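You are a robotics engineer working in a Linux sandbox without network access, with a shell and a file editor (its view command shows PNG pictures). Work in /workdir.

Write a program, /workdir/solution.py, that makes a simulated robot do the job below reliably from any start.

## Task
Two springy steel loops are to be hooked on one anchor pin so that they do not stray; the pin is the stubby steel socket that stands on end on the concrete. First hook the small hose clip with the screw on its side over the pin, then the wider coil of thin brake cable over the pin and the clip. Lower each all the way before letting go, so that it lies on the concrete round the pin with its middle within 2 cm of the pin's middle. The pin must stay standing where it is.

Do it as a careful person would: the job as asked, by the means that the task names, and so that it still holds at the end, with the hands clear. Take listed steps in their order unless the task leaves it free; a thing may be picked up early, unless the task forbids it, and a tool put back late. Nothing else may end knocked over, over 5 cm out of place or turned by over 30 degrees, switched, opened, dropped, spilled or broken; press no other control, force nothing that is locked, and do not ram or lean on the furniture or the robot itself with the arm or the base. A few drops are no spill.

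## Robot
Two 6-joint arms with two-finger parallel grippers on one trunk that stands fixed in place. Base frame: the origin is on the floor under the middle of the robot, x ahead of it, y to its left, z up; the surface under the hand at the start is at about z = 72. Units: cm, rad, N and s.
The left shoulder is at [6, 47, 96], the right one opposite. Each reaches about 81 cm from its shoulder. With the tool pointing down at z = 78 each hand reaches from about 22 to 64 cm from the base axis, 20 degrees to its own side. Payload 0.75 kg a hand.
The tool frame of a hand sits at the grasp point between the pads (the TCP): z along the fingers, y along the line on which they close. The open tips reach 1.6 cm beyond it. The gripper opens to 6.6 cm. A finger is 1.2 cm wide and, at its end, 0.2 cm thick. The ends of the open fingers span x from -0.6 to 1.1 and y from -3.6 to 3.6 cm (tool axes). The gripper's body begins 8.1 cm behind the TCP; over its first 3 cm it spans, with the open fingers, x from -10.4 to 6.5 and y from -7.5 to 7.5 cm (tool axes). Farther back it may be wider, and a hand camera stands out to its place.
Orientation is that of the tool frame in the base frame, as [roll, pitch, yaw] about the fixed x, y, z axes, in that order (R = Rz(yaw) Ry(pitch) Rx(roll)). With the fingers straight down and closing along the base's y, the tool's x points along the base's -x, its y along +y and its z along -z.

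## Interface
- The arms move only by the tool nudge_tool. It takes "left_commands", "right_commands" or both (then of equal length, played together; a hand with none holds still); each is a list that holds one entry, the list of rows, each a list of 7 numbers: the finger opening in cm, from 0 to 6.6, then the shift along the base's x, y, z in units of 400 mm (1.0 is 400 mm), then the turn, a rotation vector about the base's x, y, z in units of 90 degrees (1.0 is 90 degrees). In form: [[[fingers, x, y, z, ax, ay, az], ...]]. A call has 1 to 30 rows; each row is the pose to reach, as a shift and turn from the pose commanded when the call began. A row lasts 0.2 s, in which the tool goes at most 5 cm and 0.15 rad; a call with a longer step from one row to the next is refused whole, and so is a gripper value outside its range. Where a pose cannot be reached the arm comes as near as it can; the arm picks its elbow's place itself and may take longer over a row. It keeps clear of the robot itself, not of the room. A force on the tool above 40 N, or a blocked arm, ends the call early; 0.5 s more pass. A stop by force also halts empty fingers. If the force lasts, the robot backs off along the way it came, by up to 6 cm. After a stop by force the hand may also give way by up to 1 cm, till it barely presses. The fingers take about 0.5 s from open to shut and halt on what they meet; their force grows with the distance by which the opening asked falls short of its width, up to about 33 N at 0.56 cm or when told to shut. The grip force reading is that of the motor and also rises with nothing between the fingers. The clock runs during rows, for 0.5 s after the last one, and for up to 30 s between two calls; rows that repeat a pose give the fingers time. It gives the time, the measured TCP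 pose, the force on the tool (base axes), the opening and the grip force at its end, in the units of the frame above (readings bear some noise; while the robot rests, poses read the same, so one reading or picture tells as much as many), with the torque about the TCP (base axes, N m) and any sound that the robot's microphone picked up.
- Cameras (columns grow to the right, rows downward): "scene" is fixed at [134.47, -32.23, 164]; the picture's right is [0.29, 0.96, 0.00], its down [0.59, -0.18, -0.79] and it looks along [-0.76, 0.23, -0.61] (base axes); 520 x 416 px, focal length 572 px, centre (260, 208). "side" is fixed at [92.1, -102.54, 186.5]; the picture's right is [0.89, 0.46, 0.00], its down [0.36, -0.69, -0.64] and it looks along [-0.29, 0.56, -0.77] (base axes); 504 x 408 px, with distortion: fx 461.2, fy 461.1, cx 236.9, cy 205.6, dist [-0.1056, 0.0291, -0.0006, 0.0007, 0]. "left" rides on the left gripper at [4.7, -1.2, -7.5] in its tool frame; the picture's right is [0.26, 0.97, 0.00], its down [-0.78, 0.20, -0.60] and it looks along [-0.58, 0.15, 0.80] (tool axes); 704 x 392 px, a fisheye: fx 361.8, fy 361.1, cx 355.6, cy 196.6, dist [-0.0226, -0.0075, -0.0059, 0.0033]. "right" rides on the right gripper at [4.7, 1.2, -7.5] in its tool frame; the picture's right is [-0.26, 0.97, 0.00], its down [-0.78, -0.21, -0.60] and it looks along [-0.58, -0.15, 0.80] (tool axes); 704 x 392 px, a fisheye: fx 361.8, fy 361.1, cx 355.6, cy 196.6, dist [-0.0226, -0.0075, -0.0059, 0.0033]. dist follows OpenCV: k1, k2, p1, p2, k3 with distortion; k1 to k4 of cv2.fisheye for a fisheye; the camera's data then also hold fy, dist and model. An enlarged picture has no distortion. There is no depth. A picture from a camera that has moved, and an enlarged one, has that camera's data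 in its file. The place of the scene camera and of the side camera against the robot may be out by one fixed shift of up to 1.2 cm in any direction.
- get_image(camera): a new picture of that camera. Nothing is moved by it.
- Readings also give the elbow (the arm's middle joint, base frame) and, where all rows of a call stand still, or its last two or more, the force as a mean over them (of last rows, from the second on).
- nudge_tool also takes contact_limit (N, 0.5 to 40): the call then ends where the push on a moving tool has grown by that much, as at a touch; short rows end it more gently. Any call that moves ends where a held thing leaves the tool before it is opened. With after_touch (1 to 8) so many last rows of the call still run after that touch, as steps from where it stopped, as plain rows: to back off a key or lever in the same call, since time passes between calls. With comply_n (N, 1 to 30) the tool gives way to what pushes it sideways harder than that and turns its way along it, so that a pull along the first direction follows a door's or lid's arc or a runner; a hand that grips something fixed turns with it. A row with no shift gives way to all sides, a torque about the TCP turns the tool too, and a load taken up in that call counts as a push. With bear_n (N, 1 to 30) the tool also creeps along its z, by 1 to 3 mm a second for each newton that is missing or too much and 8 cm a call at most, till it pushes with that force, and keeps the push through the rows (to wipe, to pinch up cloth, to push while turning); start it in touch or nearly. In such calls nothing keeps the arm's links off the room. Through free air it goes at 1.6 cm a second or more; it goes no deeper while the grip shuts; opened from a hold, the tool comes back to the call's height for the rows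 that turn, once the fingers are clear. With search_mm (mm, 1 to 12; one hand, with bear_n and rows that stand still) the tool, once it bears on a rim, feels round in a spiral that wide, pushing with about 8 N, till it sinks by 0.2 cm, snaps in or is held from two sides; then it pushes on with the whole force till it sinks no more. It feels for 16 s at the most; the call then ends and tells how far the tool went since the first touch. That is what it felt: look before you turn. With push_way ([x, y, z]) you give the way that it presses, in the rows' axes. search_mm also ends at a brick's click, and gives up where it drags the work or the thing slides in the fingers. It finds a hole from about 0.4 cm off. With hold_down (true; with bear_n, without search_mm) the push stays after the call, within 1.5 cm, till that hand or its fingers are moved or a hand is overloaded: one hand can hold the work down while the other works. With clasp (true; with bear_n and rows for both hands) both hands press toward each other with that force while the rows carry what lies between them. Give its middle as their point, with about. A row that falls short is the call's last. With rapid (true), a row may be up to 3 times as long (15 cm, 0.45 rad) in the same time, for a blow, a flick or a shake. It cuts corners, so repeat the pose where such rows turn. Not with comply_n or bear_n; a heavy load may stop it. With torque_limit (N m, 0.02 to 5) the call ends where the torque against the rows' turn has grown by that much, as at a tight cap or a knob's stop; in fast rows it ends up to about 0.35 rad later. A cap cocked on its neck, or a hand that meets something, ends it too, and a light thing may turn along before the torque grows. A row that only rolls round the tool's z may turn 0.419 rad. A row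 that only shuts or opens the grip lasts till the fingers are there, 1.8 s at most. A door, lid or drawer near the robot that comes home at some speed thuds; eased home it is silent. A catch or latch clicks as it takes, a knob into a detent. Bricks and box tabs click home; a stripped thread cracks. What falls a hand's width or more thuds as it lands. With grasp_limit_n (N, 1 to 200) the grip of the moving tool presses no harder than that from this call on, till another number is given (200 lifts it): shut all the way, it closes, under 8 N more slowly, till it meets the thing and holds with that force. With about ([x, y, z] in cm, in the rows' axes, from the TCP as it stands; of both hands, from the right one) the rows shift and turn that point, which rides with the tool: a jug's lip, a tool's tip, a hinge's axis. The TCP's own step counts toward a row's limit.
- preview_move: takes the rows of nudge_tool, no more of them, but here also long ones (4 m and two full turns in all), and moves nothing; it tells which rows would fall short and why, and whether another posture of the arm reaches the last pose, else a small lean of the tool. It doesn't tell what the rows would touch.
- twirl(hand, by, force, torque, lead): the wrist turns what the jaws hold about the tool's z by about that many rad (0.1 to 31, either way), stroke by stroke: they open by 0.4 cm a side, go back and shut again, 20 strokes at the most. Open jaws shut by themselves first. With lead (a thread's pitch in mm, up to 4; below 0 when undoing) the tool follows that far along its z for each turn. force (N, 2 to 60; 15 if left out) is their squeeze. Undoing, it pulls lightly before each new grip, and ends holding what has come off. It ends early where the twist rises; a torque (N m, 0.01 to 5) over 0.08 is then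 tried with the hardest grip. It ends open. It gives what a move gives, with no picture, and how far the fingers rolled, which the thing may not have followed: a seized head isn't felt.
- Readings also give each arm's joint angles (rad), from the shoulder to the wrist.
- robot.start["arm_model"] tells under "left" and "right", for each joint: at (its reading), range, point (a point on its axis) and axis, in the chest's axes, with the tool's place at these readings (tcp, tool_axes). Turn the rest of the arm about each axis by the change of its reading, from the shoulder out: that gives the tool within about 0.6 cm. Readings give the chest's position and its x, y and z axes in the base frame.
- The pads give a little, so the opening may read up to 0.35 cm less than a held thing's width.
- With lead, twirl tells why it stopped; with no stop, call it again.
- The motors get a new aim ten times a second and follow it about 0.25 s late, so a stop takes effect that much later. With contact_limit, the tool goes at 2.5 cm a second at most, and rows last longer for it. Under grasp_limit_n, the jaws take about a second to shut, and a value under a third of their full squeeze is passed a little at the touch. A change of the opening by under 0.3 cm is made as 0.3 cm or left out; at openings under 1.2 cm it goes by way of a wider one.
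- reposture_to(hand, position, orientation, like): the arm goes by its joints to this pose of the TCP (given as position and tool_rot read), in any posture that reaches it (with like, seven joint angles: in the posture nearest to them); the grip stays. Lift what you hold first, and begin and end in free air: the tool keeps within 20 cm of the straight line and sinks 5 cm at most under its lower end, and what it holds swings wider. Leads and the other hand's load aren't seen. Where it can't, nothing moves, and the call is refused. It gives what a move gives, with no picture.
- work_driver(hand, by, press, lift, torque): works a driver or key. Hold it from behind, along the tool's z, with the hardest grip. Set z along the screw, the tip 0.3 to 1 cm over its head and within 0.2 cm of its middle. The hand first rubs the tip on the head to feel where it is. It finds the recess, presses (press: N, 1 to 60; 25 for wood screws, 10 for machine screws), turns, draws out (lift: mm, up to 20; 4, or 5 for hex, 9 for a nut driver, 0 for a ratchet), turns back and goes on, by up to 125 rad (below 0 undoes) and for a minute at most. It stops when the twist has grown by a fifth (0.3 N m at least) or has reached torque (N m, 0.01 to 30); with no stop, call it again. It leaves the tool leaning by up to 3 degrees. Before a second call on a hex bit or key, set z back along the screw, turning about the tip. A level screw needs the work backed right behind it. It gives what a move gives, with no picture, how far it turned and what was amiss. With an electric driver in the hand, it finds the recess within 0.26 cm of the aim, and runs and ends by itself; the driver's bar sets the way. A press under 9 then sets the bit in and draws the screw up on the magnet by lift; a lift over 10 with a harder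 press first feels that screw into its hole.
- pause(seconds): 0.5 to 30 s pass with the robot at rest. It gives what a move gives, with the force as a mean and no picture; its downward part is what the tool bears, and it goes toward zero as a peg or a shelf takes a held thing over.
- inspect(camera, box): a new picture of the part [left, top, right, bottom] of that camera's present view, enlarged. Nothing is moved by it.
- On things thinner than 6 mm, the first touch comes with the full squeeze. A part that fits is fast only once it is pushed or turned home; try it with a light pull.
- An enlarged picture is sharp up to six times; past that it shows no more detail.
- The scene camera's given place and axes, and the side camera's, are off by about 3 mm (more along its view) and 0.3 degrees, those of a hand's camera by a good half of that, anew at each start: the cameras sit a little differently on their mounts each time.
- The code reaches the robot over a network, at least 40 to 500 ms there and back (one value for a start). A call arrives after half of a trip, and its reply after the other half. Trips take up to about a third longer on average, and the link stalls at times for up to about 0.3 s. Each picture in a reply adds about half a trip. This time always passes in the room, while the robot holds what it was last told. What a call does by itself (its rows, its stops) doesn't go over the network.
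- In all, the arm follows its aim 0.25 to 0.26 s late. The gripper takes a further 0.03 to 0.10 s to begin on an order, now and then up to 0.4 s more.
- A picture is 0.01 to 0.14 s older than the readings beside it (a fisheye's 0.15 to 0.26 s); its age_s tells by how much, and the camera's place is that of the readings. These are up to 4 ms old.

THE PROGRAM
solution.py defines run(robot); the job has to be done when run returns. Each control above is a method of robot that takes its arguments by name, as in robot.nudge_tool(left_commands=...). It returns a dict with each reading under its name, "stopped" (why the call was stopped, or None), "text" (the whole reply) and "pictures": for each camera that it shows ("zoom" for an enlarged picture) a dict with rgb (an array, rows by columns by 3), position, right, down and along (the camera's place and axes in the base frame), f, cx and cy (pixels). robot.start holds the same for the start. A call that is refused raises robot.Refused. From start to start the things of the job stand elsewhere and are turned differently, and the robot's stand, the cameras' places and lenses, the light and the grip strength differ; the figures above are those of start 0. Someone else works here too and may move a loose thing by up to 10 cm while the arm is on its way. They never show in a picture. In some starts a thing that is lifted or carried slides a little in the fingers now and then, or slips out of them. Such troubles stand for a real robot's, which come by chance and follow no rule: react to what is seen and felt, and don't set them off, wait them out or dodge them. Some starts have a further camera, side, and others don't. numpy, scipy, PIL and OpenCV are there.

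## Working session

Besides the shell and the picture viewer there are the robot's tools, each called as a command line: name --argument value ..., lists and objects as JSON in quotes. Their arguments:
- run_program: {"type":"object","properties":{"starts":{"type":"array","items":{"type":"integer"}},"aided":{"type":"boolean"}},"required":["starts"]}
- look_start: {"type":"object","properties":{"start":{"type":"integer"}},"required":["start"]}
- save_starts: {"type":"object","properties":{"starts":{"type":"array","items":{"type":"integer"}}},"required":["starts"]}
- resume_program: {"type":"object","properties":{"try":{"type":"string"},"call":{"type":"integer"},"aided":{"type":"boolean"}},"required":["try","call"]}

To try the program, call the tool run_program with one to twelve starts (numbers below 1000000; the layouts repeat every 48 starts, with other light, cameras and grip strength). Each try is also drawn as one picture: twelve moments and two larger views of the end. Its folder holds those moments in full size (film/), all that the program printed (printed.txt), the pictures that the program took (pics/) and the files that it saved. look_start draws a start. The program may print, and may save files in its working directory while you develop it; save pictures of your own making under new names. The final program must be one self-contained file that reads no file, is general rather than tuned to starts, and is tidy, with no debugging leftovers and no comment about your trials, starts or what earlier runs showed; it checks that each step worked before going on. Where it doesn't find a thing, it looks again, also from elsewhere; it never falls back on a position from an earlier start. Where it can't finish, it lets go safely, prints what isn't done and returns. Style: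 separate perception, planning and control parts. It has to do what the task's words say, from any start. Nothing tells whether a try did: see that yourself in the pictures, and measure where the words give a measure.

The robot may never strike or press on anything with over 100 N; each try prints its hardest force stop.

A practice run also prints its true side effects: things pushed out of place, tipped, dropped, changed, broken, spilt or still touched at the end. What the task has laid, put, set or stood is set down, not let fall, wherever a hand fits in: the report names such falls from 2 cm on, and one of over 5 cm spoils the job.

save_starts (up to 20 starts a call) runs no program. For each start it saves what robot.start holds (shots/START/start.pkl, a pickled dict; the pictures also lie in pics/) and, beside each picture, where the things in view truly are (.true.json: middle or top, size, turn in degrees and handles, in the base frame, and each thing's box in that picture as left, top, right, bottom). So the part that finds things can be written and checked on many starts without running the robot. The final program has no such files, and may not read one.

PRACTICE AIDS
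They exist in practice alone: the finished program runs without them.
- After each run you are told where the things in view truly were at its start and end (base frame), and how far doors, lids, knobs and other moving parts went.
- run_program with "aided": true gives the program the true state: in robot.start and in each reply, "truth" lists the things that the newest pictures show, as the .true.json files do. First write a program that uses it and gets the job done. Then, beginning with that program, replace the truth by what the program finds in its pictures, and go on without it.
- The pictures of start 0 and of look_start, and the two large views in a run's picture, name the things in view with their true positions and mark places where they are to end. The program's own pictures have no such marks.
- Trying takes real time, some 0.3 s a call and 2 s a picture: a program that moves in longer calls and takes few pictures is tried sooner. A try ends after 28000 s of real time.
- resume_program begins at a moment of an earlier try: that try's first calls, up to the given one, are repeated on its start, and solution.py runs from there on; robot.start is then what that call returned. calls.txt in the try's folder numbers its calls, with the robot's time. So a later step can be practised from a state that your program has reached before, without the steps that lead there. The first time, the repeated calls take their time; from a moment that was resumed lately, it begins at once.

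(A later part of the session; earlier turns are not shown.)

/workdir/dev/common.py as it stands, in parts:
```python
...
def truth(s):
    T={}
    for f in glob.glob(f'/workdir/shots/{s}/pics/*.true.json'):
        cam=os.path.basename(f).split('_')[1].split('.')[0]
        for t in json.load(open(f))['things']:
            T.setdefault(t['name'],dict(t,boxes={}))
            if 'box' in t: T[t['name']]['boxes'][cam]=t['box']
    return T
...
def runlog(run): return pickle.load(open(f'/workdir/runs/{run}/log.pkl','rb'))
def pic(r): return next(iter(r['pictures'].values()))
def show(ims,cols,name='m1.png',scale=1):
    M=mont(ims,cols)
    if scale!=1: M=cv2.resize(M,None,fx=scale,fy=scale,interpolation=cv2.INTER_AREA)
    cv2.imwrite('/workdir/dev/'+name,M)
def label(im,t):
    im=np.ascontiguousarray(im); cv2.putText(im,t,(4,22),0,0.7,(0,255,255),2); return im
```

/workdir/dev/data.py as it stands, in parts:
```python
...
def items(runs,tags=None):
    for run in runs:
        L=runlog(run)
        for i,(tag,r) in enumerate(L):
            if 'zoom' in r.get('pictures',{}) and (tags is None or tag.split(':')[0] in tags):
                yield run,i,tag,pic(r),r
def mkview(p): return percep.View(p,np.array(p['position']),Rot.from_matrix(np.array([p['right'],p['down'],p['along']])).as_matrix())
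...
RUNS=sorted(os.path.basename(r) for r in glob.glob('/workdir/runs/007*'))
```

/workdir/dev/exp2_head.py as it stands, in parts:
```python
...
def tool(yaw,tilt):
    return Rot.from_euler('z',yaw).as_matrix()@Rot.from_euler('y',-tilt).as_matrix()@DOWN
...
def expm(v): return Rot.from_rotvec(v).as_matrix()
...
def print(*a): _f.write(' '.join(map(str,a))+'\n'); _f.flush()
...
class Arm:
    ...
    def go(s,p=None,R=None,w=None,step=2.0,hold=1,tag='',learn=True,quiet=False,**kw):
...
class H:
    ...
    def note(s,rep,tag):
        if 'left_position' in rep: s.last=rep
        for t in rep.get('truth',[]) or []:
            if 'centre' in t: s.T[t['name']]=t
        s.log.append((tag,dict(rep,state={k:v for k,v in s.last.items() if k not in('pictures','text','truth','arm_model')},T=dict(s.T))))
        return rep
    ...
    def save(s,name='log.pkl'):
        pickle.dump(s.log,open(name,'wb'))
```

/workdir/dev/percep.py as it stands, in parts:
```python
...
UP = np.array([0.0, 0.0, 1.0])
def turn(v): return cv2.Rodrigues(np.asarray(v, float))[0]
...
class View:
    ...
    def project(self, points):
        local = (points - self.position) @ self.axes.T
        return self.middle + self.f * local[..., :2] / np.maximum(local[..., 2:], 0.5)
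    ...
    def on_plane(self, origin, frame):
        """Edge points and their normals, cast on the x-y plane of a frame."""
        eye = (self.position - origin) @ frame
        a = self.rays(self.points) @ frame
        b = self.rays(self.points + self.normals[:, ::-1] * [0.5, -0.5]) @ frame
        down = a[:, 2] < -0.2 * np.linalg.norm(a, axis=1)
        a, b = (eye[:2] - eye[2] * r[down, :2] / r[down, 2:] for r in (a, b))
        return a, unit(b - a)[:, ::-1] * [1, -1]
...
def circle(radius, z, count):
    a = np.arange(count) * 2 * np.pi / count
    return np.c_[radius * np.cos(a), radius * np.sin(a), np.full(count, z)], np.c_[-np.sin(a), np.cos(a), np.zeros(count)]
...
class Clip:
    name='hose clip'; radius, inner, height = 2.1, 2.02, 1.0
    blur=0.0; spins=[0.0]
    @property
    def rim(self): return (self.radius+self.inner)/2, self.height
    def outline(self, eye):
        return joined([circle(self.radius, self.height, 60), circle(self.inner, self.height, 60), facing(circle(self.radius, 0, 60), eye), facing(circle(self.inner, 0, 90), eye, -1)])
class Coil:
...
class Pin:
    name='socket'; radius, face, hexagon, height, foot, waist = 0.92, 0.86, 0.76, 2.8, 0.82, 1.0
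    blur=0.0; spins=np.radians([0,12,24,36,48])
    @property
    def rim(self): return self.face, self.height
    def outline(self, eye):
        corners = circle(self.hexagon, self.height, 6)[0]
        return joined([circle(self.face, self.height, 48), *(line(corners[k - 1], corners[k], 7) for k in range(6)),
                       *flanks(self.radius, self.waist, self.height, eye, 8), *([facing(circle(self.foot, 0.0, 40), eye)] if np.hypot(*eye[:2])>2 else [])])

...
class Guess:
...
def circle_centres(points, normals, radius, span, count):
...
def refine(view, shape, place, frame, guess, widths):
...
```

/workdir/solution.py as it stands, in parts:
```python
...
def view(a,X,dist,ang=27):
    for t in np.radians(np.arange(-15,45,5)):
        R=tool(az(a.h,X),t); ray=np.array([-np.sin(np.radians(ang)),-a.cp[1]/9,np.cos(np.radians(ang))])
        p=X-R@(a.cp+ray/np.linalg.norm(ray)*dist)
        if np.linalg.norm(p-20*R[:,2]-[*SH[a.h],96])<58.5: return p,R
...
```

```bash
cd /workdir; cat solution.py
```

```text
import numpy as np, pickle, time
from scipy.spatial.transform import Rotation as Rot
np.set_printoptions(precision=2,suppress=True,linewidth=200)
DOWN=np.diag([-1.,1,-1])
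SH={'left':np.array([6,47.]),'right':np.array([6,-47.])}
J=[0,1,3,4,5,6]
def tool(yaw,tilt):
    return Rot.from_euler('z',yaw).as_matrix()@Rot.from_euler('y',-tilt).as_matrix()@DOWN
def az(h,p):
    d=np.array(p[:2])-SH[h]; return np.arctan2(d[1],d[0])
def logm(R): return Rot.from_matrix(R).as_rotvec()
def expm(v): return Rot.from_rotvec(v).as_matrix()
def project(p,X):
    X=np.asarray(X,float); R=np.array([p['right'],p['down'],p['along']])
    c=(X-np.array(p['position']))@R.T
    x,y,z=c[...,0],c[...,1],c[...,2]
    r=np.hypot(x,y)+1e-12; th=np.arctan2(r,z); k=p['dist']
    td=th*(1+k[0]*th**2+k[1]*th**4+k[2]*th**6+k[3]*th**8)
    return np.stack([p['cx']+p['f']*x/r*td,p['cy']+p['fy']*y/r*td],-1)
_f=open('notes.txt','w')
def print(*a): _f.write(' '.join(map(str,a))+'\n'); _f.flush()
class Kin:
    def __init__(s,start,h):
        m=start['arm_model'][h]; s.c=np.array(start['chest position'])
        s.at=np.array(m['at'])[J]; s.P=np.array(m['point'])[J]; A=np.array(m['axis'])[J]; s.A=A/np.linalg.norm(A,axis=1)[:,None]
        s.tcp=np.array(m['tcp']); s.R0=Rot.from_matrix(np.array(m['tool_axes']).T).as_matrix()
    def fk(s,q):
        R=np.eye(3); t=np.zeros(3); ax=[];pt=[]
        for a,p,d in zip(s.A,s.P,q-s.at):
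            ax.append(R@a); pt.append(R@p+t)
            r=expm(a*d); t=t+R@(p-r@p); R=R@r
        x=R@s.tcp+t; ax=np.array(ax); pt=np.array(pt)
        return x+s.c,R@s.R0,np.vstack([np.cross(ax,x-pt).T,ax.T])
    def ik(s,p,R,q):
        q=q.copy()
        for i in range(30):
            x,Rq,Jm=s.fk(q); e=np.r_[p-x,logm(R@Rq.T)]
            dq=np.linalg.solve(Jm,e); q+=dq*min(1,0.2/max(abs(dq).max(),1e-9)); q[2]=max(q[2],0.25)
            if abs(dq).max()<1e-5: break
        return q
class Arm:
    def __init__(s,H,h):
        s.H=H; s.h=h; s.K=Kin(H.r.start,h); s.w=6.6
        s.cmd=(s.pos,s.rot); s.mid=-s.sag(s.q); s.side=np.zeros(6)
        p=H.r.start['pictures'][h]; s.lens={k:v for k,v in p.items() if k!='rgb'}
        s.cp=s.rot.T@(p['position']-s.pos); s.cR=np.array([p['right'],p['down'],p['along']])@s.rot
    pos=property(lambda s:np.array(s.H.last[s.h+'_position']))
    rot=property(lambda s:Rot.from_euler('xyz',s.H.last[s.h+'_tool_rot']).as_matrix())
    q=property(lambda s:np.array(s.H.last[s.h+'_joint angles'])[J])
    def reach(s,q): return np.hypot(*(s.K.fk(q)[0][:2]-SH[s.h]))
    def sag(s,q): return np.array([0,-0.02*s.reach(q)/50,0,0,0,0])
    def band(s,q): return np.array([0.003,0.009+0.011*s.reach(q)/50,0.008,0.002,0.005,0.003])
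    def go(s,p=None,R=None,w=None,step=2.0,hold=1,tag='',learn=True,quiet=False,**kw):
        p0,R0=s.pos,s.rot; p=p0 if p is None else np.array(p,float); R=R0 if R is None else R
        if w is not None: s.w=w
        assert np.linalg.norm(p-20*R[:,2]-[*SH[s.h],96])<60.3 and p[2]>71.5,('reach',p)
        rv=logm(R@R0.T); n=int(max(1,np.ceil(np.linalg.norm(p-p0)/step),np.ceil(np.linalg.norm(rv)/(0.06*step))))
        q0=q=s.K.ik(p0,R0,s.q); lag=s.K.ik(*s.cmd,q)-q
        side=(lag-s.mid-s.sag(q))/s.band(q); ex=side-np.clip(side,-1.5,1.5)
        if learn: s.mid=s.mid+ex*s.band(q); side=side-ex
        poses=[s.cmd]; last=np.zeros(6); qr=q.copy()
        for u in np.linspace(0,1,n+1)[1:]:
            u=u if n<3 else 0.5*u+0.5*np.sin(u*np.pi/2)
            q=s.K.ik(p0+u*(p-p0),expm(rv*u)@R0,q)
            d=q-qr; mv=np.abs(d)>0.002; side=np.where(mv,np.sign(d),side); qr=np.where(mv,q,qr)
            qc=q+s.mid+s.sag(q)+side*s.band(q); qc[2]=max(qc[2],0.22)
            x,Rr,_=s.K.fk(qc); a,A=poses[-1]; r=logm(Rr@A.T)
            m=int(max(1,np.ceil(np.linalg.norm(x-a)/4.5),np.ceil(np.linalg.norm(r)/0.14)))
            poses+=[(a+(x-a)*k/m,expm(r*k/m)@A) for k in range(1,m+1)]
        poses=poses[1:]+[poses[-1]]*hold
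        for i in range(0,len(poses),30):
            a,A=s.cmd
            rows=[[float(v) for v in (s.w,*((x-a)/40),*(logm(Rr@A.T)/(np.pi/2)))] for x,Rr in poses[i:i+30]]
            s.cmd=poses[i:i+30][-1]
            rep=s.H.note(s.H.r.nudge_tool(**{s.h+'_commands':[rows]},**kw),tag)
        if rep['stopped']: s.cmd=(s.pos,s.rot); raise RuntimeError(rep['stopped'])
        q1=s.K.ik(s.pos,s.rot,s.q); lag=s.K.ik(*s.cmd,q1)-q1
        seen=lag-s.sag(q1)-side*s.band(q1); moved=(np.abs(q1-q0)>0.004)&(np.abs(side)==1)
        if learn: s.mid=np.where(moved,s.mid+0.6*(seen-s.mid),s.mid)
        if not quiet or rep['stopped']: print(len(s.H.log)-1,s.h[0],tag,'pos',s.pos,'err',s.pos-p,np.degrees(logm(s.rot@R.T)).round(1),'qerr',((q1-q)*1000).round().astype(int),'Fz',rep[s.h+'_wrist_force'][2],'w',rep[s.h+'_width'],rep[s.h+'_gripper_force'],rep['stopped'] or '')
        return rep
    def grip(s,w,n=3,tag='grip',**kw):
        s.w=w; rep=s.H.note(s.H.r.nudge_tool(**{s.h+'_commands':[[[w,0,0,0,0,0,0]]*n]},**kw),tag)
        print(len(s.H.log)-1,s.h[0],tag,'pos',s.pos,'Fz',rep[s.h+'_wrist_force'][2],'w',rep[s.h+'_width'],rep[s.h+'_gripper_force'],rep['stopped'] or '')
    def cam(s):
        A=s.cR@s.rot.T
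        return dict(s.lens,position=s.pos+s.rot@s.cp,right=A[0],down=A[1],along=A[2])
    def img(s,tag='img'): return s.H.note(s.H.r.get_image(camera=s.h),tag+':'+s.h)
    def zoom(s,X,r,tag='zoom'):
        c=s.cam(); u=project(c,X); k=max(59,c['f']*r/np.linalg.norm(X-c['position']))
        b=np.clip([u[0]-k,u[1]-k,u[0]+k,u[1]+k],0,[704,392,704,392])
        if b[2]-b[0]<30 or b[3]-b[1]<30: return
        return s.H.note(s.H.r.inspect(camera=s.h,box=[int(v) for v in b]),tag+':'+s.h)
class H:
    def __init__(s,robot):
        s.r=robot; s.last=robot.start; s.log=[]; s.T={}
        s.note(robot.start,'start'); s.arm={h:Arm(s,h) for h in SH}
    def note(s,rep,tag):
        if 'left_position' in rep: s.last=rep
        for t in rep.get('truth',[]) or []:
            if 'centre' in t: s.T[t['name']]=t
        s.log.append((tag,dict(rep,state={k:v for k,v in s.last.items() if k not in('pictures','text','truth','arm_model')},T=dict(s.T))))
        return rep
    def at(s,n): return np.array(s.T[n]['centre'])
    def say(s,*ns): print('   truth',[(n,s.T[n]['centre'],s.T[n]['tilt']) for n in ns])
    def save(s,name='log.pkl'):
        pickle.dump(s.log,open(name,'wb'))
CL,CO,PIN='hose clip','coiled brake cable','socket'
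up=np.array([0,0,1.])
def need(h,*P):
    D=max(np.linalg.norm(p[:2]-SH[h]) for p in P)
    for t in np.radians(np.arange(0,60,2.5)):
        if D-21.3*np.sin(t)<58.6: return t
    return 9
def view(a,X,dist,ang=27):
    for t in np.radians(np.arange(-15,45,5)):
        R=tool(az(a.h,X),t); ray=np.array([-np.sin(np.radians(ang)),-a.cp[1]/9,np.cos(np.radians(ang))])
        p=X-R@(a.cp+ray/np.linalg.norm(ray)*dist)
        if np.linalg.norm(p-20*R[:,2]-[*SH[a.h],96])<58.5: return p,R
def park(s,h):
    sg=1 if h=='left' else -1
    s.arm[h].go([32,sg*33,95],tool(-sg*0.5,0),quiet=True)
def carry(s,h,name,dest,onpin):
    a=s.arm[h]; sg=1 if h=='left' else -1; rad=3.6 if name==CL else 5.0
    park(s,'left' if h=='right' else 'right')
    low=np.array([0.3+0.5,0,1.6])
    def hold(R):
        up_t=R.T@up
        g=np.array([0.3,0,1.6]); g=g+np.array([0,0,1.])*((low-g)@up_t+(0.35 if name==CL else 0.2))/up_t[2]
        return g+np.array([0,0 if name==CL else 4.15*sg,0])
    c=s.at(name); t=need(h,c,dest())
    if t>0.62: return False
    print('tilt',np.degrees(t))
    R=tool(az(h,c),t); g=hold(R)
    a.go(c-R@g+9*up-4*np.sin(t)*R[:,2],R,w=6.6 if name==CL else 2.6,tag='high'); a.img(); a.zoom(c,rad+1.5,'high_'+name[0])
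    if np.linalg.norm(c-s.at(name))>0.5: return False
    a.go(c-R@g+3.5*up,R,tag='hover',step=1); a.img(); a.zoom(c,rad,'hover_'+name[0])
    if np.linalg.norm(c-s.at(name))>0.5: return False
    a.go(c-R@g+1.5*up,R,tag='near',step=0.7)
    a.go(c-R@g,R,tag='down',step=0.5)
    if name==CO: a.go(c-R@g-0.6*up,R,tag='press',step=0.5,learn=False)
    a.img(); s.say(name)
    a.grip(0,grasp_limit_n=15 if name==CL else 200); a.img(); s.say(name)
    a.go(a.pos+4*up,R,tag='lift',step=0.7); a.img(); s.say(name); a.zoom(a.pos+a.rot@g,rad,'held_'+name[0])
    def held(): return s.at(name)[2]>73.5 and np.linalg.norm(s.at(name)-a.pos-a.rot@g)<2.5
    if not held(): print('LOST'); return False
    g2=a.rot.T@(s.at(name)-a.pos); print('in hand',g2)
    d=dest(); R2=tool(az(h,d),t); d=np.array([d[0],d[1],c[2]])
    back=np.r_[np.cos(az(h,d)),np.sin(az(h,d)),0]*(2.0 if name==CL else 3)
    a.go(d-R2@g2+5*up-back,R2,tag='standoff'); a.img(); s.say(name,PIN)
    if not held(): print('LOST'); return False
    if onpin: a.zoom(s.at(PIN),3.5,'standoff_p')
    a.go(a.pos+d+4*up-s.at(name),R2,tag='over',step=1); a.img(); s.say(name,PIN)
    for z in (3.5,1.5):
        if not held(): print('LOST'); return False
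        e=d+z*up-s.at(name); a.go(a.pos+e,R2,tag='fix',step=0.5); a.img(); s.say(name)
        if onpin: a.zoom(a.pos+a.rot@g,rad,'over_'+name[0]); a.zoom(s.at(PIN),2.5,'over_p')
    e=d-s.at(name); a.go(a.pos+e-0.4*up,R2,tag='set',step=0.5,learn=False); a.img(); s.say(name,PIN)
    a.grip(6.0 if name==CL else 1.4); a.img(); s.say(name,PIN)
    a.go(a.pos+6*up,R2,tag='away',step=0.7); s.say(name,PIN)
    a.go(*view(a,d,20,20),w=6.6,tag='look'); a.img(); a.zoom(d,6.5,'end_'+name[0]); s.say(name,PIN)
    return onpin
def run(robot):
    s=H(robot)
    try:
      for h,tiles in (('left',[(36,19),(54,19),(54,2),(36,2)]),('right',[(36,-15),(54,-15),(45,-32)])):
        park(s,'left' if h=='right' else 'right'); a=s.arm[h]
        for x,y in tiles:
            X=np.array([x,y,72.]); a.go(*view(a,X,34,30),tag='tile',quiet=True); a.img('tile'); a.zoom(X,11.5,'tile')
      for n in (CL,CO,PIN):
        X=s.at(n); h='left' if X[1]>0 else 'right'; park(s,'left' if h=='right' else 'right'); a=s.arm[h]
        a.go(*view(a,X,20,20),tag='look'); a.img(); a.zoom(X,6.5 if n==CO else 4.5,'look_'+n[0])
      for name in (CL,CO):
       for k in range(4):
        pin=s.at(PIN); c=s.at(name)
        h=min(SH,key=lambda h:need(h,c,pin))
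        if need(h,c,pin)>0.6:
            carry(s,min(SH,key=lambda h:need(h,c)),name,lambda:np.array([38,0,72.]),False)
        elif carry(s,h,name,lambda:s.at(PIN),True): break
    finally: s.save()
```

```bash
cd /workdir; cat dev/common.py dev/data.py dev/t1.py dev/t2.py
```

```text
import pickle, json, glob, os, numpy as np
def load(s):
    return pickle.load(open(f'/workdir/shots/{s}/start.pkl','rb'))
def truth(s):
    T={}
    for f in glob.glob(f'/workdir/shots/{s}/pics/*.true.json'):
        cam=os.path.basename(f).split('_')[1].split('.')[0]
        for t in json.load(open(f))['things']:
            T.setdefault(t['name'],dict(t,boxes={}))
            if 'box' in t: T[t['name']]['boxes'][cam]=t['box']
    return T
def mont(ims,cols):
    h=max(i.shape[0] for i in ims); w=max(i.shape[1] for i in ims)
    rows=(len(ims)+cols-1)//cols
    M=np.zeros((rows*h,cols*w,3),np.uint8)
    for k,i in enumerate(ims):
        if i.ndim==2: i=np.dstack([i]*3)
        M[k//cols*h:k//cols*h+i.shape[0],k%cols*w:k%cols*w+i.shape[1]]=i
    return M
from scipy.spatial.transform import Rotation as Rot
def project(p,X):
    X=np.asarray(X,float); R=np.array([p['right'],p['down'],p['along']])
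    c=(X-np.array(p['position']))@R.T
    x,y,z=c[...,0],c[...,1],c[...,2]
    fy=p.get('fy',p['f'])
    if p.get('model')=='fisheye':
        r=np.hypot(x,y)+1e-12; th=np.arctan2(r,z); k=p['dist']
        td=th*(1+k[0]*th**2+k[1]*th**4+k[2]*th**6+k[3]*th**8)
        u,v=x/r*td,y/r*td
    else:
        u,v=x/z,y/z
        if p.get('model')=='radial':
            k=p['dist']; r2=u*u+v*v; g=1+k[0]*r2+k[1]*r2**2+k[4]*r2**3
            u,v=u*g+2*k[2]*u*v+k[3]*(r2+2*u*u), v*g+k[2]*(r2+2*v*v)+2*k[3]*u*v
    return np.stack([p['cx']+p['f']*u,p['cy']+fy*v],-1)
import cv2
def scatter(x,y,c=None,W=260,H=200,title=''):
    im=np.full((H,W,3),255,np.uint8); x=np.asarray(x,float); y=np.asarray(y,float)
    x0,x1,y0,y1=x.min(),x.max(),y.min(),y.max()
    fx=lambda v:int(10+(v-x0)/(x1-x0+1e-9)*(W-20)); fy=lambda v:int(H-10-(v-y0)/(y1-y0+1e-9)*(H-30))
    cv2.line(im,(fx(0),0),(fx(0),H),(200,200,200)); cv2.line(im,(0,fy(0)),(W,fy(0)),(200,200,200))
    cc=np.zeros(len(x)) if c is None else (np.asarray(c)-np.min(c))/(np.ptp(c)+1e-9)
    for a,b,k in zip(x,y,cc): cv2.circle(im,(fx(a),fy(b)),2,(int(255*(1-k)),0,int(255*k)),-1)
    cv2.putText(im,f'{title} y {y0:.3g}..{y1:.3g} x {x0:.3g}..{x1:.3g}',(2,12),0,0.38,(0,0,0)); cv2.rectangle(im,(0,0),(W-1,H-1),(0,0,0))
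    return im
def rays(p,uv):
    uv=np.asarray(uv,float); u=(uv[...,0]-p['cx'])/p['f']; v=(uv[...,1]-p['cy'])/p.get('fy',p['f'])
    if p.get('model')=='fisheye':
        td=np.hypot(u,v)+1e-12; th=td.copy(); k=p['dist']
        for i in range(10): th=td/(1+k[0]*th**2+k[1]*th**4+k[2]*th**6+k[3]*th**8)
        c=np.stack([u/td*np.sin(th),v/td*np.sin(th),np.cos(th)],-1)
    else: c=np.stack([u,v,np.ones_like(u)],-1)
    return c@np.array([p['right'],p['down'],p['along']])
def runlog(run): return pickle.load(open(f'/workdir/runs/{run}/log.pkl','rb'))
def pic(r): return next(iter(r['pictures'].values()))
def show(ims,cols,name='m1.png',scale=1):
    M=mont(ims,cols)
    if scale!=1: M=cv2.resize(M,None,fx=scale,fy=scale,interpolation=cv2.INTER_AREA)
    cv2.imwrite('/workdir/dev/'+name,M)
def label(im,t):
    im=np.ascontiguousarray(im); cv2.putText(im,t,(4,22),0,0.7,(0,255,255),2); return im
from common import *
import percep
def items(runs,tags=None):
    for run in runs:
        L=runlog(run)
        for i,(tag,r) in enumerate(L):
            if 'zoom' in r.get('pictures',{}) and (tags is None or tag.split(':')[0] in tags):
                yield run,i,tag,pic(r),r
def mkview(p): return percep.View(p,np.array(p['position']),Rot.from_matrix(np.array([p['right'],p['down'],p['along']])).as_matrix())
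def draw(p,view,shape,s,im=None,edges=True):
    if im is None:
        im=(255*(p['rgb'][...,::-1]/255.)**0.7).astype(np.uint8).copy()
        if edges: q=np.round(view.points).astype(int); im[q[:,1],q[:,0]]=(255,200,0)
    _,px,n,g=percep.match(view,shape,s.place,s.frame,3 if not shape.blur else 10)
    ok=(np.nan_to_num(np.abs(g),nan=99).min(1)<(1.5 if not shape.blur else 10))
    for u,o in zip(px,ok): cv2.circle(im,tuple(np.round(u*4).astype(int)),8,(0,255,0) if o else (0,0,255),-1,shift=2)
    return im
RUNS=sorted(os.path.basename(r) for r in glob.glob('/workdir/runs/007*'))
from data import *
from percep import *
import time,sys
np.set_printoptions(precision=2,suppress=True,linewidth=200)
ims=[]
for shape,tags in ((Clip(),('hover_h',)),(Pin(),('look_s',)),(Coil(),('look_c',))):
  for run,i,tag,p,r in items(RUNS,tags):
    v=mkview(p); c=np.array(r['T'][shape.name]['centre']); c[2]=72; t=time.time()
    F=find(v,shape,Guess(c,2,0.8,0.07)); s=F[0]
    print(run,i,tag,'%.2f'%s.score,s.place-c,np.degrees(s.axis[:2]),'%.1fs'%(time.time()-t))
    im=draw(p,v,shape,s); u=v.project(s.place+UP*shape.height/2).astype(int); k=int(v.f*(shape.radius+1)/np.linalg.norm(s.place-v.position)*1.15)
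    ims.append(label(cv2.resize(im[max(0,u[1]-k):u[1]+k,max(0,u[0]-k):u[0]+k],(390,390)),'%s %.2f'%(run[9:],s.score)))
show(ims[:4]+ims[8:16],4)
from data import *
from percep import *
np.set_printoptions(precision=3,suppress=True,linewidth=200)
R2=RUNS+['006_start8']
for shape,tags,names,step in ((Clip(),('hover_h','high_h','look_h'),['inner','height'],[0.01,0.04]),(Pin(),('look_s','pin','end_c'),['hexagon','face','height','foot','radius'],[0.01,0.01,0.04,0.02,0.01])):
  D=[]
  for run,i,tag,p,r in items(R2,tags):
    v=mkview(p); c=np.array(r['T'][shape.name]['centre']); c[2]=72; g=Guess(c,2,1.5,0.07)
    s=find(v,shape,g)[0]
    if s.score>0.45: D.append([v,g,s,c])
  def ev():
    F=[refine(v,shape,s.place,s.frame,g,(0.02,0.01,0,0,0)) for v,g,s,c in D]
    return np.mean([f.score for f in F]),F
  best,F=ev()
  for it in range(4):
    for n,st in zip(names,step):
      if n=='radius' or True:
        for sg in (1,-1):
          while True:
            old=getattr(shape,n); setattr(shape,n,old+sg*st/(1+it//2)); e,G=ev()
            if e>best:
                best=e; F=G
                for d,f in zip(D,F): d[2]=f
            else: setattr(shape,n,old); break
  print(shape.name,len(D),best,{n:round(getattr(shape,n),3) for n in names})
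  A=np.array([[v.position[2]-72,(f.place-v.position)@f.axis+v.position[2]-72] for (v,g,s,c),f in zip(D,F)])
  print('z err vs height',np.polyfit(A[:,0],A[:,1],1),A[:,1].mean(),A[:,1].std())
```

```bash
cd /workdir/dev; sed -i 's/radius, inner, height = 2.1, 2.02, 1.0/radius, inner, height = 2.1, 2.025, 0.88/; s/= 0.92, 0.86, 0.76, 2.8, 0.82, 1.0/= 0.915, 0.86, 0.74, 2.72, 0.91, 1.0/' percep.py
cat > t3.py <<'E'
from data import *
import sys
run=sys.argv[1]
ims=[label(p['rgb'][...,::-1].copy(),'%d %s'%(i,tag)) for run,i,tag,p,r in items([run])]
print(len(ims))
show(ims[:30],6,scale=0.42)
E
python t3.py 007_start22
```

```text
28
```

View /workdir/dev/m1.png

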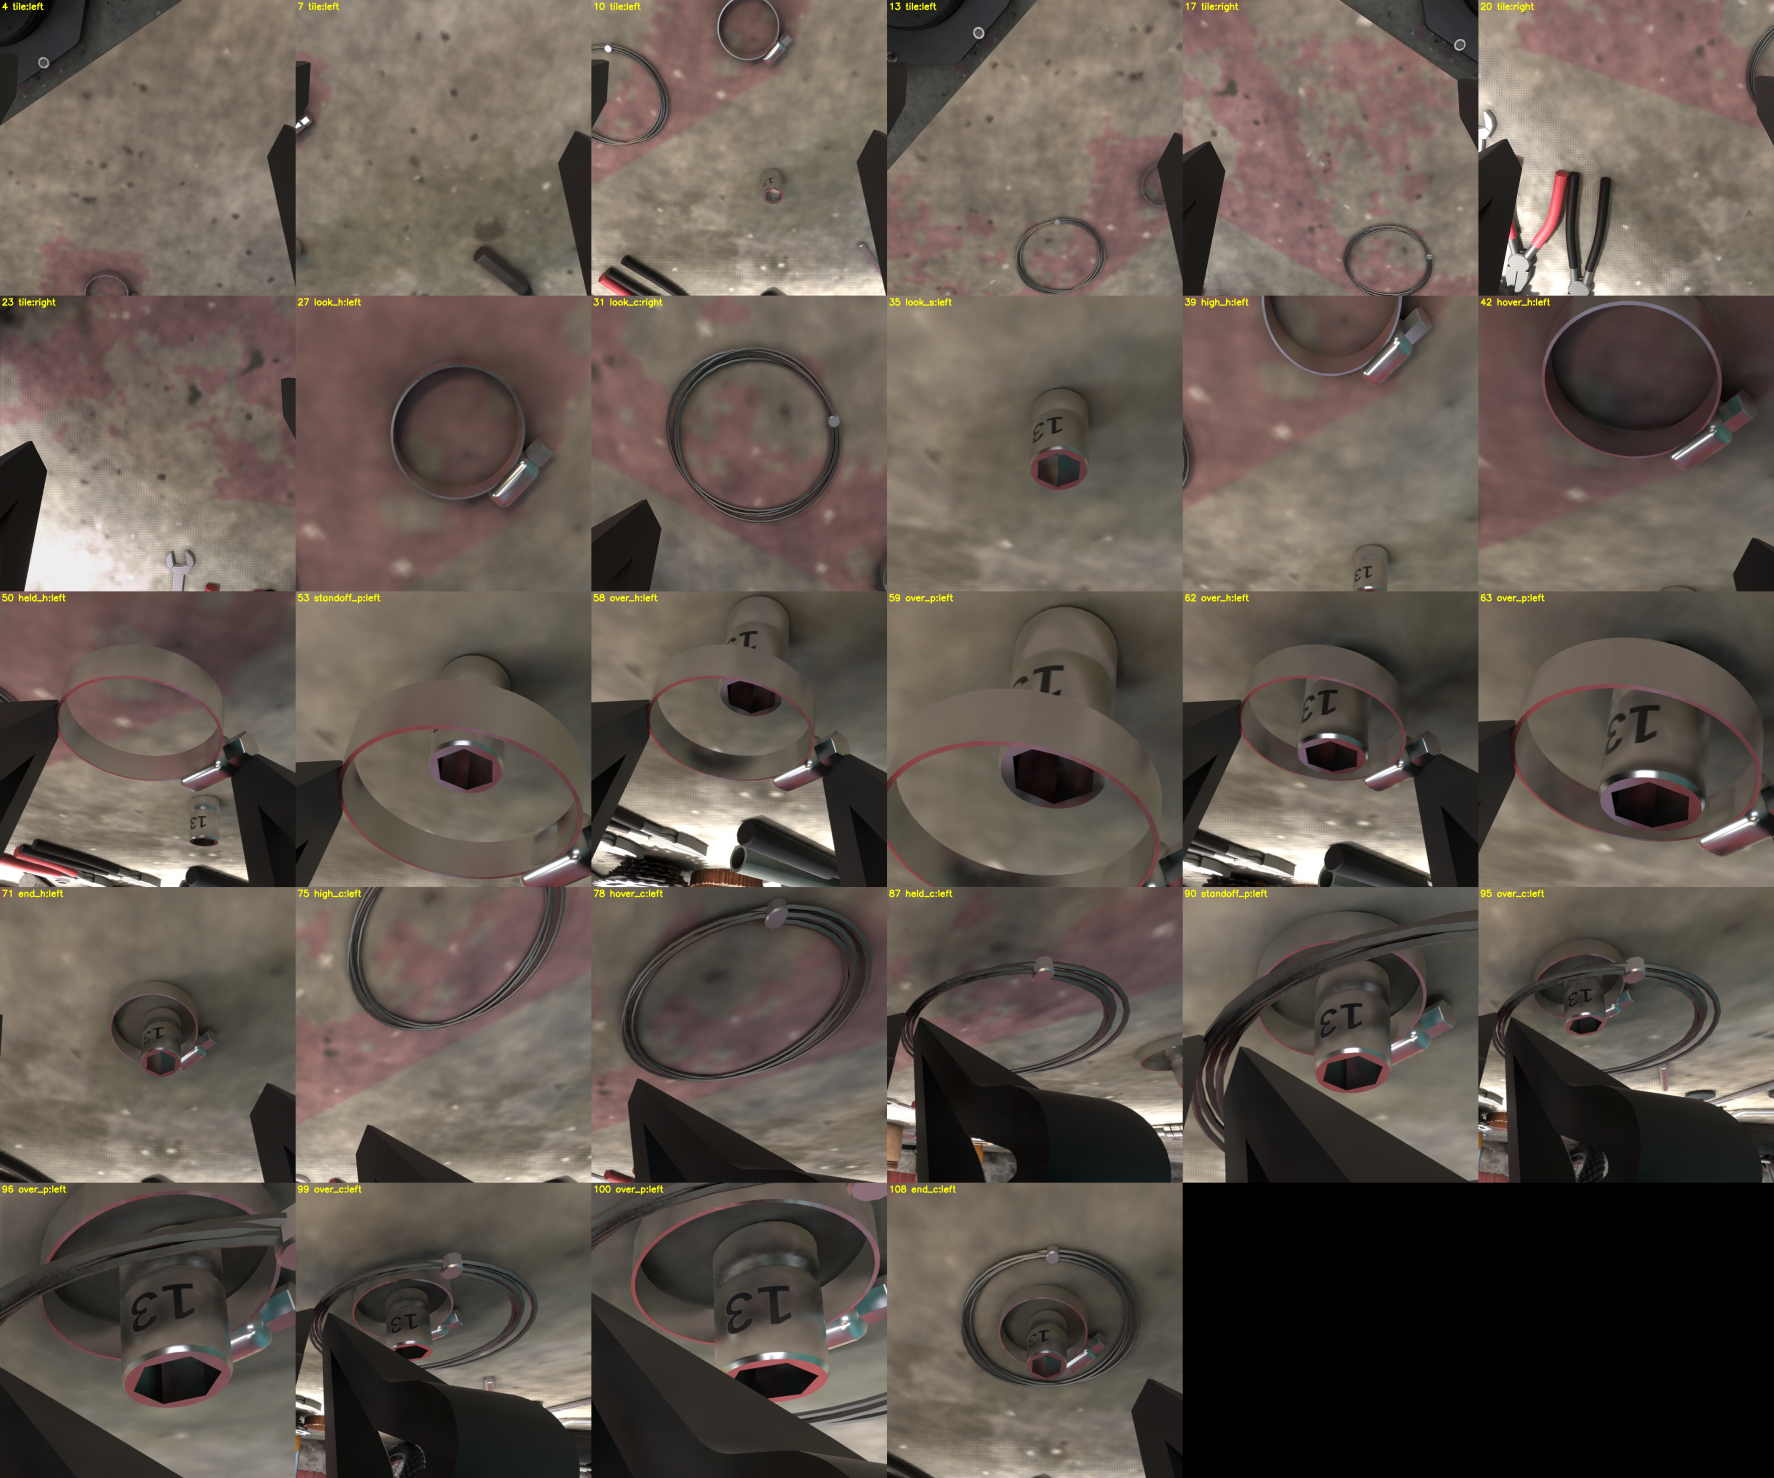

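```bash
cd /workdir/dev; cat > t4.py <<'E'
from data import *
from percep import *
import time,sys
np.set_printoptions(precision=2,suppress=True,linewidth=200)
def scan(view,shape,centre,span):
    radius,height=shape.rim
    frame=np.eye(3); origin=centre+height*UP
    points,normals=view.on_plane(origin,frame)
    starts=[]
    for size in (1,0.94,1.06):
        for votes,c in circle_centres(points,normals,radius*size,span,6):
            top=view.position+(origin+frame[:,:2]@c-view.position)/size
            starts.append((votes,top-height*UP,origin+frame[:,:2]@c-height*UP))
    starts.sort(key=lambda s:-s[0]); out=[]; seen=[]
    for votes,place,flat in starts[:8]:
        g=Guess(flat,3,1.2,0.07)
        rough=[refine(view,shape,place,turn(UP*s),g,(0.08,0.05,0.04,0.03,0.02)) for s in shape.spins[::2]]
        s=max(rough,key=lambda s:s.merit); s=refine(view,shape,s.place,s.frame,g,(0.02,0,0,0)); s.votes=votes; out.append(s)
    out.sort(key=lambda s:-s.merit); keep=[]
    for s in out:
        if all(np.linalg.norm(view.project(s.place+height*s.axis)-view.project(k.place+height*k.axis))>20 for k in keep): keep.append(s)
    return keep
if __name__=='__main__':
  for run,i,tag,p,r in items(RUNS+['006_start8'],('tile',)):
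    t=time.time(); v=mkview(p); d=v.axes[2]; centre=v.position+d*(72-v.position[2])/d[2]; line='%s %2d n=%5d'%(run[9:].rjust(2),i,len(v.points))
    T=runlog(run)[26][1]['T'] 
    for shape in (Clip(),Coil(),Pin()):
        c=np.array(T[shape.name]['centre']); u=v.project(c); inside=(u>0).all() and (u<704).all()
        F=scan(v,shape,centre,22)
        tr=[s for s in F if np.linalg.norm(v.project(s.place+UP*shape.height/2)-u)<25]; fa=[s for s in F if s not in tr]
        line+=' | %s %-11s F %s'%(shape.name[0], ('%.2f v%.1f'%(tr[0].merit,tr[0].votes) if tr else 'MISS%d'%min(u.min(),(704-u).min()) if inside else ''), '%.2f v%.1f'%(fa[0].merit,fa[0].votes) if fa else '         ')
    print(line,'%.1fs'%(time.time()-t))
E
python t4.py
```

```text
13  4 n= 8357 | h MISS41      F 0.24 v2.4 | c             F 0.11 v2.2 | s             F 0.11 v1.3 1.5s
13  7 n=11213 | h             F 0.11 v2.0 | c             F 0.15 v2.5 | s             F 0.23 v1.9 1.3s
13 10 n=13559 | h             F 0.14 v1.9 | c             F 0.13 v2.5 | s             F 0.15 v1.5 1.4s
13 13 n=12459 | h MISS267     F 0.58 v4.5 | c MISS70      F 0.56 v3.0 | s MISS254     F 0.60 v3.8 1.4s
13 17 n=11835 | h             F 0.11 v2.1 | c MISS246     F 0.88 v4.4 | s MISS51      F 0.69 v4.1 1.5s
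13 20 n=13404 | h             F 0.13 v1.9 | c             F 0.13 v2.7 | s             F 0.33 v2.7 1.5s
13 23 n=10332 | h             F 0.10 v1.8 | c             F 0.15 v2.8 | s             F 0.20 v1.5 1.4s
15  4 n= 6844 | h 0.57 v4.5   F 0.08 v1.9 | c             F 0.10 v1.9 | s 0.73 v4.0   F 0.24 v1.7 1.6s
15  7 n=11397 | h             F 0.13 v2.2 | c             F 0.20 v2.4 | s             F 0.19 v1.7 1.6s
15 10 n=11069 | h             F 0.15 v1.7 | c             F 0.11 v2.3 | s             F 0.22 v1.8 1.6s
15 13 n= 7201 | h             F 0.10 v1.7 | c             F 0.11 v2.5 | s 0.44 v2.9   F 0.13 v2.1 1.8s
15 17 n=11879 | h             F 0.15 v2.5 | c MISS187     F 0.93 v4.4 | s             F 0.13 v1.3 1.5s
15 20 n=13319 | h             F 0.18 v2.0 | c             F 0.11 v2.9 | s             F 0.30 v3.2 1.7s
15 23 n=12668 | h             F 0.12 v2.1 | c MISS24      F 0.14 v2.8 | s             F 0.18 v1.7 1.4s
22  4 n= 9669 | h             F 0.28 v2.7 | c             F 0.07 v2.3 | s             F 0.17 v1.6 1.5s
22  7 n= 8735 | h             F 0.10 v2.1 | c             F 0.14 v2.8 | s             F 0.17 v1.5 1.3s
22 10 n=15956 | h MISS107     F 0.56 v3.9 | c MISS14      F 0.62 v3.1 | s MISS238     F 0.72 v3.8 1.3s
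22 13 n=13944 | h MISS96      F 0.24 v2.3 | c MISS70      F 0.95 v4.3 | s             F 0.18 v1.6 1.4s
22 17 n=12605 | h             F 0.20 v2.3 | c MISS51      F 0.88 v4.1 | s             F 0.18 v1.5 1.4s
22 20 n=13633 | h             F 0.18 v2.4 | c             F 0.26 v2.7 | s             F 0.24 v1.6 1.3s
22 23 n=10195 | h             F 0.13 v2.3 | c             F 0.09 v1.9 | s             F 0.24 v2.0 1.2s
25  4 n= 8177 | h MISS67      F 0.59 v4.1 | c             F 0.08 v2.5 | s 0.58 v3.1   F 0.21 v2.8 1.2s
25  7 n=11304 | h 0.49 v4.8   F 0.12 v1.7 | c             F 0.17 v2.3 | s             F 0.21 v1.7 1.3s
25 10 n=18832 | h             F 0.21 v2.0 | c             F 0.27 v2.4 | s             F 0.18 v1.5 1.5s
25 13 n= 8458 | h             F 0.08 v1.9 | c 0.43 v2.5   F 0.14 v2.1 | s MISS72      F 0.67 v4.4 1.4s
25 17 n=12056 | h             F 0.14 v1.6 | c MISS51      F 0.47 v2.9 | s             F 0.16 v1.3 1.4s
25 20 n=23573 | h             F 0.21 v2.4 | c MISS111     F 0.70 v3.7 | s             F 0.29 v2.4 1.5s
25 23 n=12814 | h             F 0.08 v1.9 | c             F 0.08 v2.5 | s             F 0.18 v1.5 1.6s
 3  4 n=11727 | h             F 0.12 v1.9 | c             F 0.12 v1.8 | s             F 0.19 v1.4 1.3s
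 3  7 n=12052 | h MISS238     F 0.34 v4.1 | c             F 0.12 v2.2 | s MISS87      F 0.55 v3.3 1.4s
 3 10 n= 7758 | h             F 0.11 v1.7 | c             F 0.10 v2.4 | s MISS152     F 0.68 v3.4 1.5s
 3 13 n=14438 | h             F 0.13 v2.5 | c MISS72      F 0.77 v4.3 | s             F 0.11 v1.9 1.3s
 3 17 n=12701 | h             F 0.13 v1.8 | c MISS226     F 0.95 v4.4 | s             F 0.11 v1.4 1.4s
 3 20 n=13621 | h             F 0.17 v2.3 | c             F 0.19 v2.4 | s             F 0.26 v1.8 1.6s
 3 23 n= 9813 | h             F 0.08 v2.0 | c             F 0.07 v2.7 | s             F 0.17 v2.0 1.3s
31  4 n= 6074 | h 0.41 v3.9   F 0.09 v1.5 | c             F 0.07 v1.9 | s             F 0.17 v2.2 1.5s
31  7 n= 7635 | h             F 0.10 v1.8 | c             F 0.11 v2.0 | s             F 0.12 v1.8 1.5s
31 10 n=11094 | h             F 0.13 v1.7 | c             F 0.21 v2.2 | s 0.71 v2.6   F 0.23 v2.5 1.3s
31 13 n= 7962 | h 0.62 v4.5   F 0.07 v1.9 | c             F 0.13 v2.0 | s             F 0.23 v2.4 1.4s
31 17 n= 8323 | h             F 0.08 v1.7 | c             F 0.11 v2.6 | s             F 0.12 v1.3 1.3s
31 20 n=16459 | h             F 0.15 v2.4 | c             F 0.14 v2.4 | s             F 0.34 v3.2 1.6s
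31 23 n=20242 | h             F 0.12 v2.6 | c 0.95 v4.5   F 0.17 v2.9 | s             F 0.23 v1.6 1.5s
45  4 n= 5477 | h MISS73      F 0.12 v1.5 | c             F 0.08 v2.1 | s             F 0.11 v1.4 1.5s
45  7 n= 7845 | h MISS29      F 0.31 v2.6 | c             F 0.11 v2.2 | s             F 0.18 v1.6 1.7s
45 10 n= 9464 | h             F 0.16 v1.9 | c             F 0.09 v2.3 | s 0.47 v3.7   F 0.21 v1.6 1.7s
45 13 n= 8100 | h             F 0.15 v1.8 | c MISS194     F 0.90 v4.5 | s             F 0.16 v1.3 1.8s
45 17 n= 9572 | h             F 0.15 v1.8 | c MISS96      F 0.61 v3.4 | s             F 0.12 v1.6 1.7s
45 20 n=13091 | h             F 0.13 v2.1 | c             F 0.23 v2.4 | s MISS38      F 0.20 v2.0 1.7s
45 23 n= 9350 | h             F 0.09 v1.9 | c             F 0.16 v2.4 | s             F 0.20 v1.5 1.7s
47  4 n= 6152 | h 0.31 v3.9   F 0.43 v4.0 | c             F 0.10 v2.1 | s             F 0.14 v1.5 2.1s
47  7 n=10750 | h 0.46 v4.3   F 0.33 v4.2 | c             F 0.14 v2.0 | s             F 0.26 v2.0 2.1s
47 10 n=12196 | h             F 0.20 v1.9 | c             F 0.16 v2.3 | s 0.61 v3.9   F 0.27 v2.8 1.5s
47 13 n= 5436 | h             F 0.08 v1.6 | c             F 0.10 v2.6 | s             F 0.15 v1.6 1.5s
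47 17 n=10515 | h             F 0.21 v2.3 | c 0.74 v4.1   F 0.09 v3.0 | s             F 0.15 v1.6 1.4s
47 20 n=16026 | h             F 0.13 v2.2 | c             F 0.17 v2.6 | s 0.66 v3.6   F 0.23 v2.4 1.6s
47 23 n=11384 | h             F 0.16 v1.9 | c 0.69 v3.6   F 0.09 v2.7 | s             F 0.19 v1.5 1.4s
```

```bash
cd /workdir; cp solution.py dev/exp3_aided.py; cp dev/exp2_head.py solution.py; cat >> solution.py <<'E'
def run(robot):
    s=H(robot); a=s.arm['left']; c=robot.start['pictures']['scene']
    s.arm['right'].go([32,-33,95],tool(0.5,0))
    p=np.array([48,10,92.]); x=p-np.array(c['position']); x/=np.linalg.norm(x)
    y=np.cross([0,0,-1],x); y/=np.linalg.norm(y); R=np.c_[x,y,np.cross(x,y)]
    for k,(Rk,w) in enumerate(((R,1.4),(R,6.6),(R@expm([0,0,np.pi/2]),6.6))):
        a.go(p,Rk,w=w,hold=3)
        A=np.array([c['right'],c['down'],c['along']]); l=A@(p-6*R[:,2]-np.array(c['position'])); u=np.array([c['cx'],c['cy']])+c['f']*l[:2]/l[2]
        r=14*c['f']/l[2]
        s.note(robot.inspect(camera='scene',box=[int(v) for v in (u[0]-r,u[1]-r,u[0]+r,u[1]+r)]),'prof')
    s.save()
E
cd dev; cat > lay.py <<'E'
from common import *
np.set_printoptions(precision=1,suppress=True,linewidth=200)
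T=truth(0)
for k,v in T.items(): print(k,{a:b for a,b in v.items() if a not in('boxes','box','name')})
E
python lay.py
```

```text
hose clip {'centre': [42.7, 18.5, 72.6], 'size': [4.2, 4.9, 1.2], 'yaw': 149.0, 'tilt': 0, 'foot_top_z': [72.0, 73.2]}
concrete work stage {'top': [60.0, 7.0, 72.0], 'size': [116.0, 72.0], 'yaw': -90.0}
coiled brake cable {'centre': [38.3, -19.8, 72.2], 'size': [8.8, 8.8, 0.4], 'yaw': 21.0, 'tilt': 0, 'foot_top_z': [72.0, 72.4]}
socket {'centre': [50.4, 8.8, 73.4], 'size': [1.9, 1.8, 2.8], 'yaw': -90.0, 'tilt': 0, 'foot_top_z': [72.0, 74.8]}
pliers handle {'centre': [62.7, -21.4, 72.5], 'moves': 'turns', 'axis': [0.0, 0.0, -1.0], 'pivot': [66.6, -21.3, 72.5], 'now': 0.0, 'shut_open': [0.0, 28.0]}
black pliers {'centre': [62.5, -22.5, 72.5], 'size': [18.5, 3.2, 1.0], 'yaw': 10.0, 'tilt': 0, 'foot_top_z': [72.0, 73.0]}
red pliers {'centre': [62.3, -29.2, 72.6], 'size': [16.5, 4.2, 1.2], 'yaw': 2.0, 'tilt': 0, 'foot_top_z': [72.0, 73.2]}
13 mm spanner {'centre': [59.1, -34.0, 72.3], 'size': [17.1, 2.7, 0.7], 'yaw': -177.0, 'tilt': 0, 'foot_top_z': [72.0, 72.7]}
steel pin {'centre': [67.9, 0.1, 72.3], 'size': [6.4, 0.5, 0.6], 'yaw': -177.0, 'tilt': 30, 'foot_top_z': [71.9, 72.6]}
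screwdriver {'centre': [65.8, 16.0, 72.8], 'size': [15.2, 1.6, 1.9], 'yaw': -152.0, 'tilt': 30, 'foot_top_z': [71.6, 74.1]}
open tin {'centre': [28.0, -54.0, 75.7], 'size': [8.4, 8.4, 7.5], 'yaw': -90.0, 'tilt': 0, 'foot_top_z': [72.0, 79.5]}
```

run_program --starts '[0]'

```text
start 0: the program ran to its end; ended at 14 s after 7 calls; force stops 0; side effects: none; picture: runs/008_start0/film.png
truly, at the start (base frame, cm): hose clip middle [42.7, 18.5, 72.6], turned 149.0 degrees; concrete work stage top [60.0, 7.0, 72.0], turned -90.0 degrees; coiled brake cable middle [38.3, -19.8, 72.2], turned 21.0 degrees; socket middle [50.4, 8.8, 73.4], turned -90.0 degrees; pliers handle middle [62.7, -21.4, 72.5], turned to 0.0 degrees (shut 0.0, open 28.0); black pliers middle [62.5, -22.5, 72.5], turned 10.0 degrees; pliers handle middle [61.8, -27.0, 72.6], turned to 0.0 degrees (shut 0.0, open 28.0); red pliers middle [62.3, -29.2, 72.6], turned 2.0 degrees; 13 mm spanner middle [59.1, -34.0, 72.3], turned -177.0 degrees; steel pin middle [67.9, 0.1, 72.3], turned -177.0 degrees; screwdriver middle [65.8, 16.0, 72.8], turned -152.0 degrees; open tin middle [28.0, -54.0, 75.7], turned -90.0 degrees
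truly, at the end (base frame, cm): hose clip middle [42.7, 18.5, 72.6], turned 149.0 degrees; concrete work stage top [60.0, 7.0, 72.0], turned -90.0 degrees; coiled brake cable middle [38.3, -19.8, 72.2], turned 21.0 degrees; socket middle [50.4, 8.8, 73.4], turned -90.0 degrees; screwdriver middle [65.8, 16.0, 72.8], turned -152.0 degrees; open tin middle [28.0, -54.0, 75.7], turned -90.0 degrees; steel pin middle [67.9, 0.1, 72.3], turned -177.0 degrees; 10 mm spanner middle [73.0, 7.8, 72.3], turned 152.0 degrees; 22 mm washer middle [71.2, 20.4, 72.1], turned -90.0 degrees; crank dust cap middle [75.0, 10.0, 72.4], turned -90.0 degrees; crank dust cap middle [74.2, 3.4, 72.4], turned -90.0 degrees; 13 mm spanner middle [59.1, -34.0, 72.3], turned -177.0 degrees; red pliers middle [62.3, -29.2, 72.6], turned 2.0 degrees; pliers handle middle [61.8, -27.0, 72.6], turned to 0.0 degrees (shut 0.0, open 28.0); rusty bolt middle [81.3, 5.1, 72.6], turned -90.0 degrees; socket wrench middle [75.3, -7.2, 73.0], turned -168.0 degrees
truly, parts that move: pliers handle turns from 0 (shut) to 28 (open) degrees: 0 at the start, 0 to 0 on the way, 0 at the end; pliers handle turns from 0 (shut) to 28 (open) degrees: 0 at the start, 0 to 0 on the way, 0 at the end; pedal platform turns from 0 (shut) to 360 (open) degrees: 0 at the start, 0 to 0 on the way, 0 at the end; pliers handle turns from 0 (shut) to 28 (open) degrees: 0 at the start, 0 to 0 on the way, 0 at the end
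```

```bash
cd /workdir/dev; cat > t5.py <<'E'
from common import *
L=runlog('008_start0'); ims=[]
for tag,r in L:
    if tag!='prof': continue
    p=pic(r); st=r['state']; P=np.array(st['left_position']); R=Rot.from_euler('xyz',st['left_tool_rot']).as_matrix()
    im=(255*(p['rgb'][...,::-1]/255.)**0.55).astype(np.uint8).copy(); im=cv2.resize(im,(640,640)); k=640/p['rgb'].shape[0]
    ax=1 if len(ims)<2 else 0
    for a in range(-12,13,2):
        for z in np.arange(1.6,-19,-2):
            v=np.zeros(3); v[ax]=a; v[2]=z; u=project(p,P+R@v)*k
            cv2.circle(im,tuple(int(t) for t in u),2,(0,0,255) if a==0 or z>1 else (0,255,255),-1)
    u=project(p,P+R@(np.eye(3)[ax]*10))*k; cv2.putText(im,'+'+'xy'[ax],tuple(int(t) for t in u),0,0.8,(0,255,0),2)
    ims.append(im)
show(ims,3)
E
python t5.py
```

```text
(no output)
```

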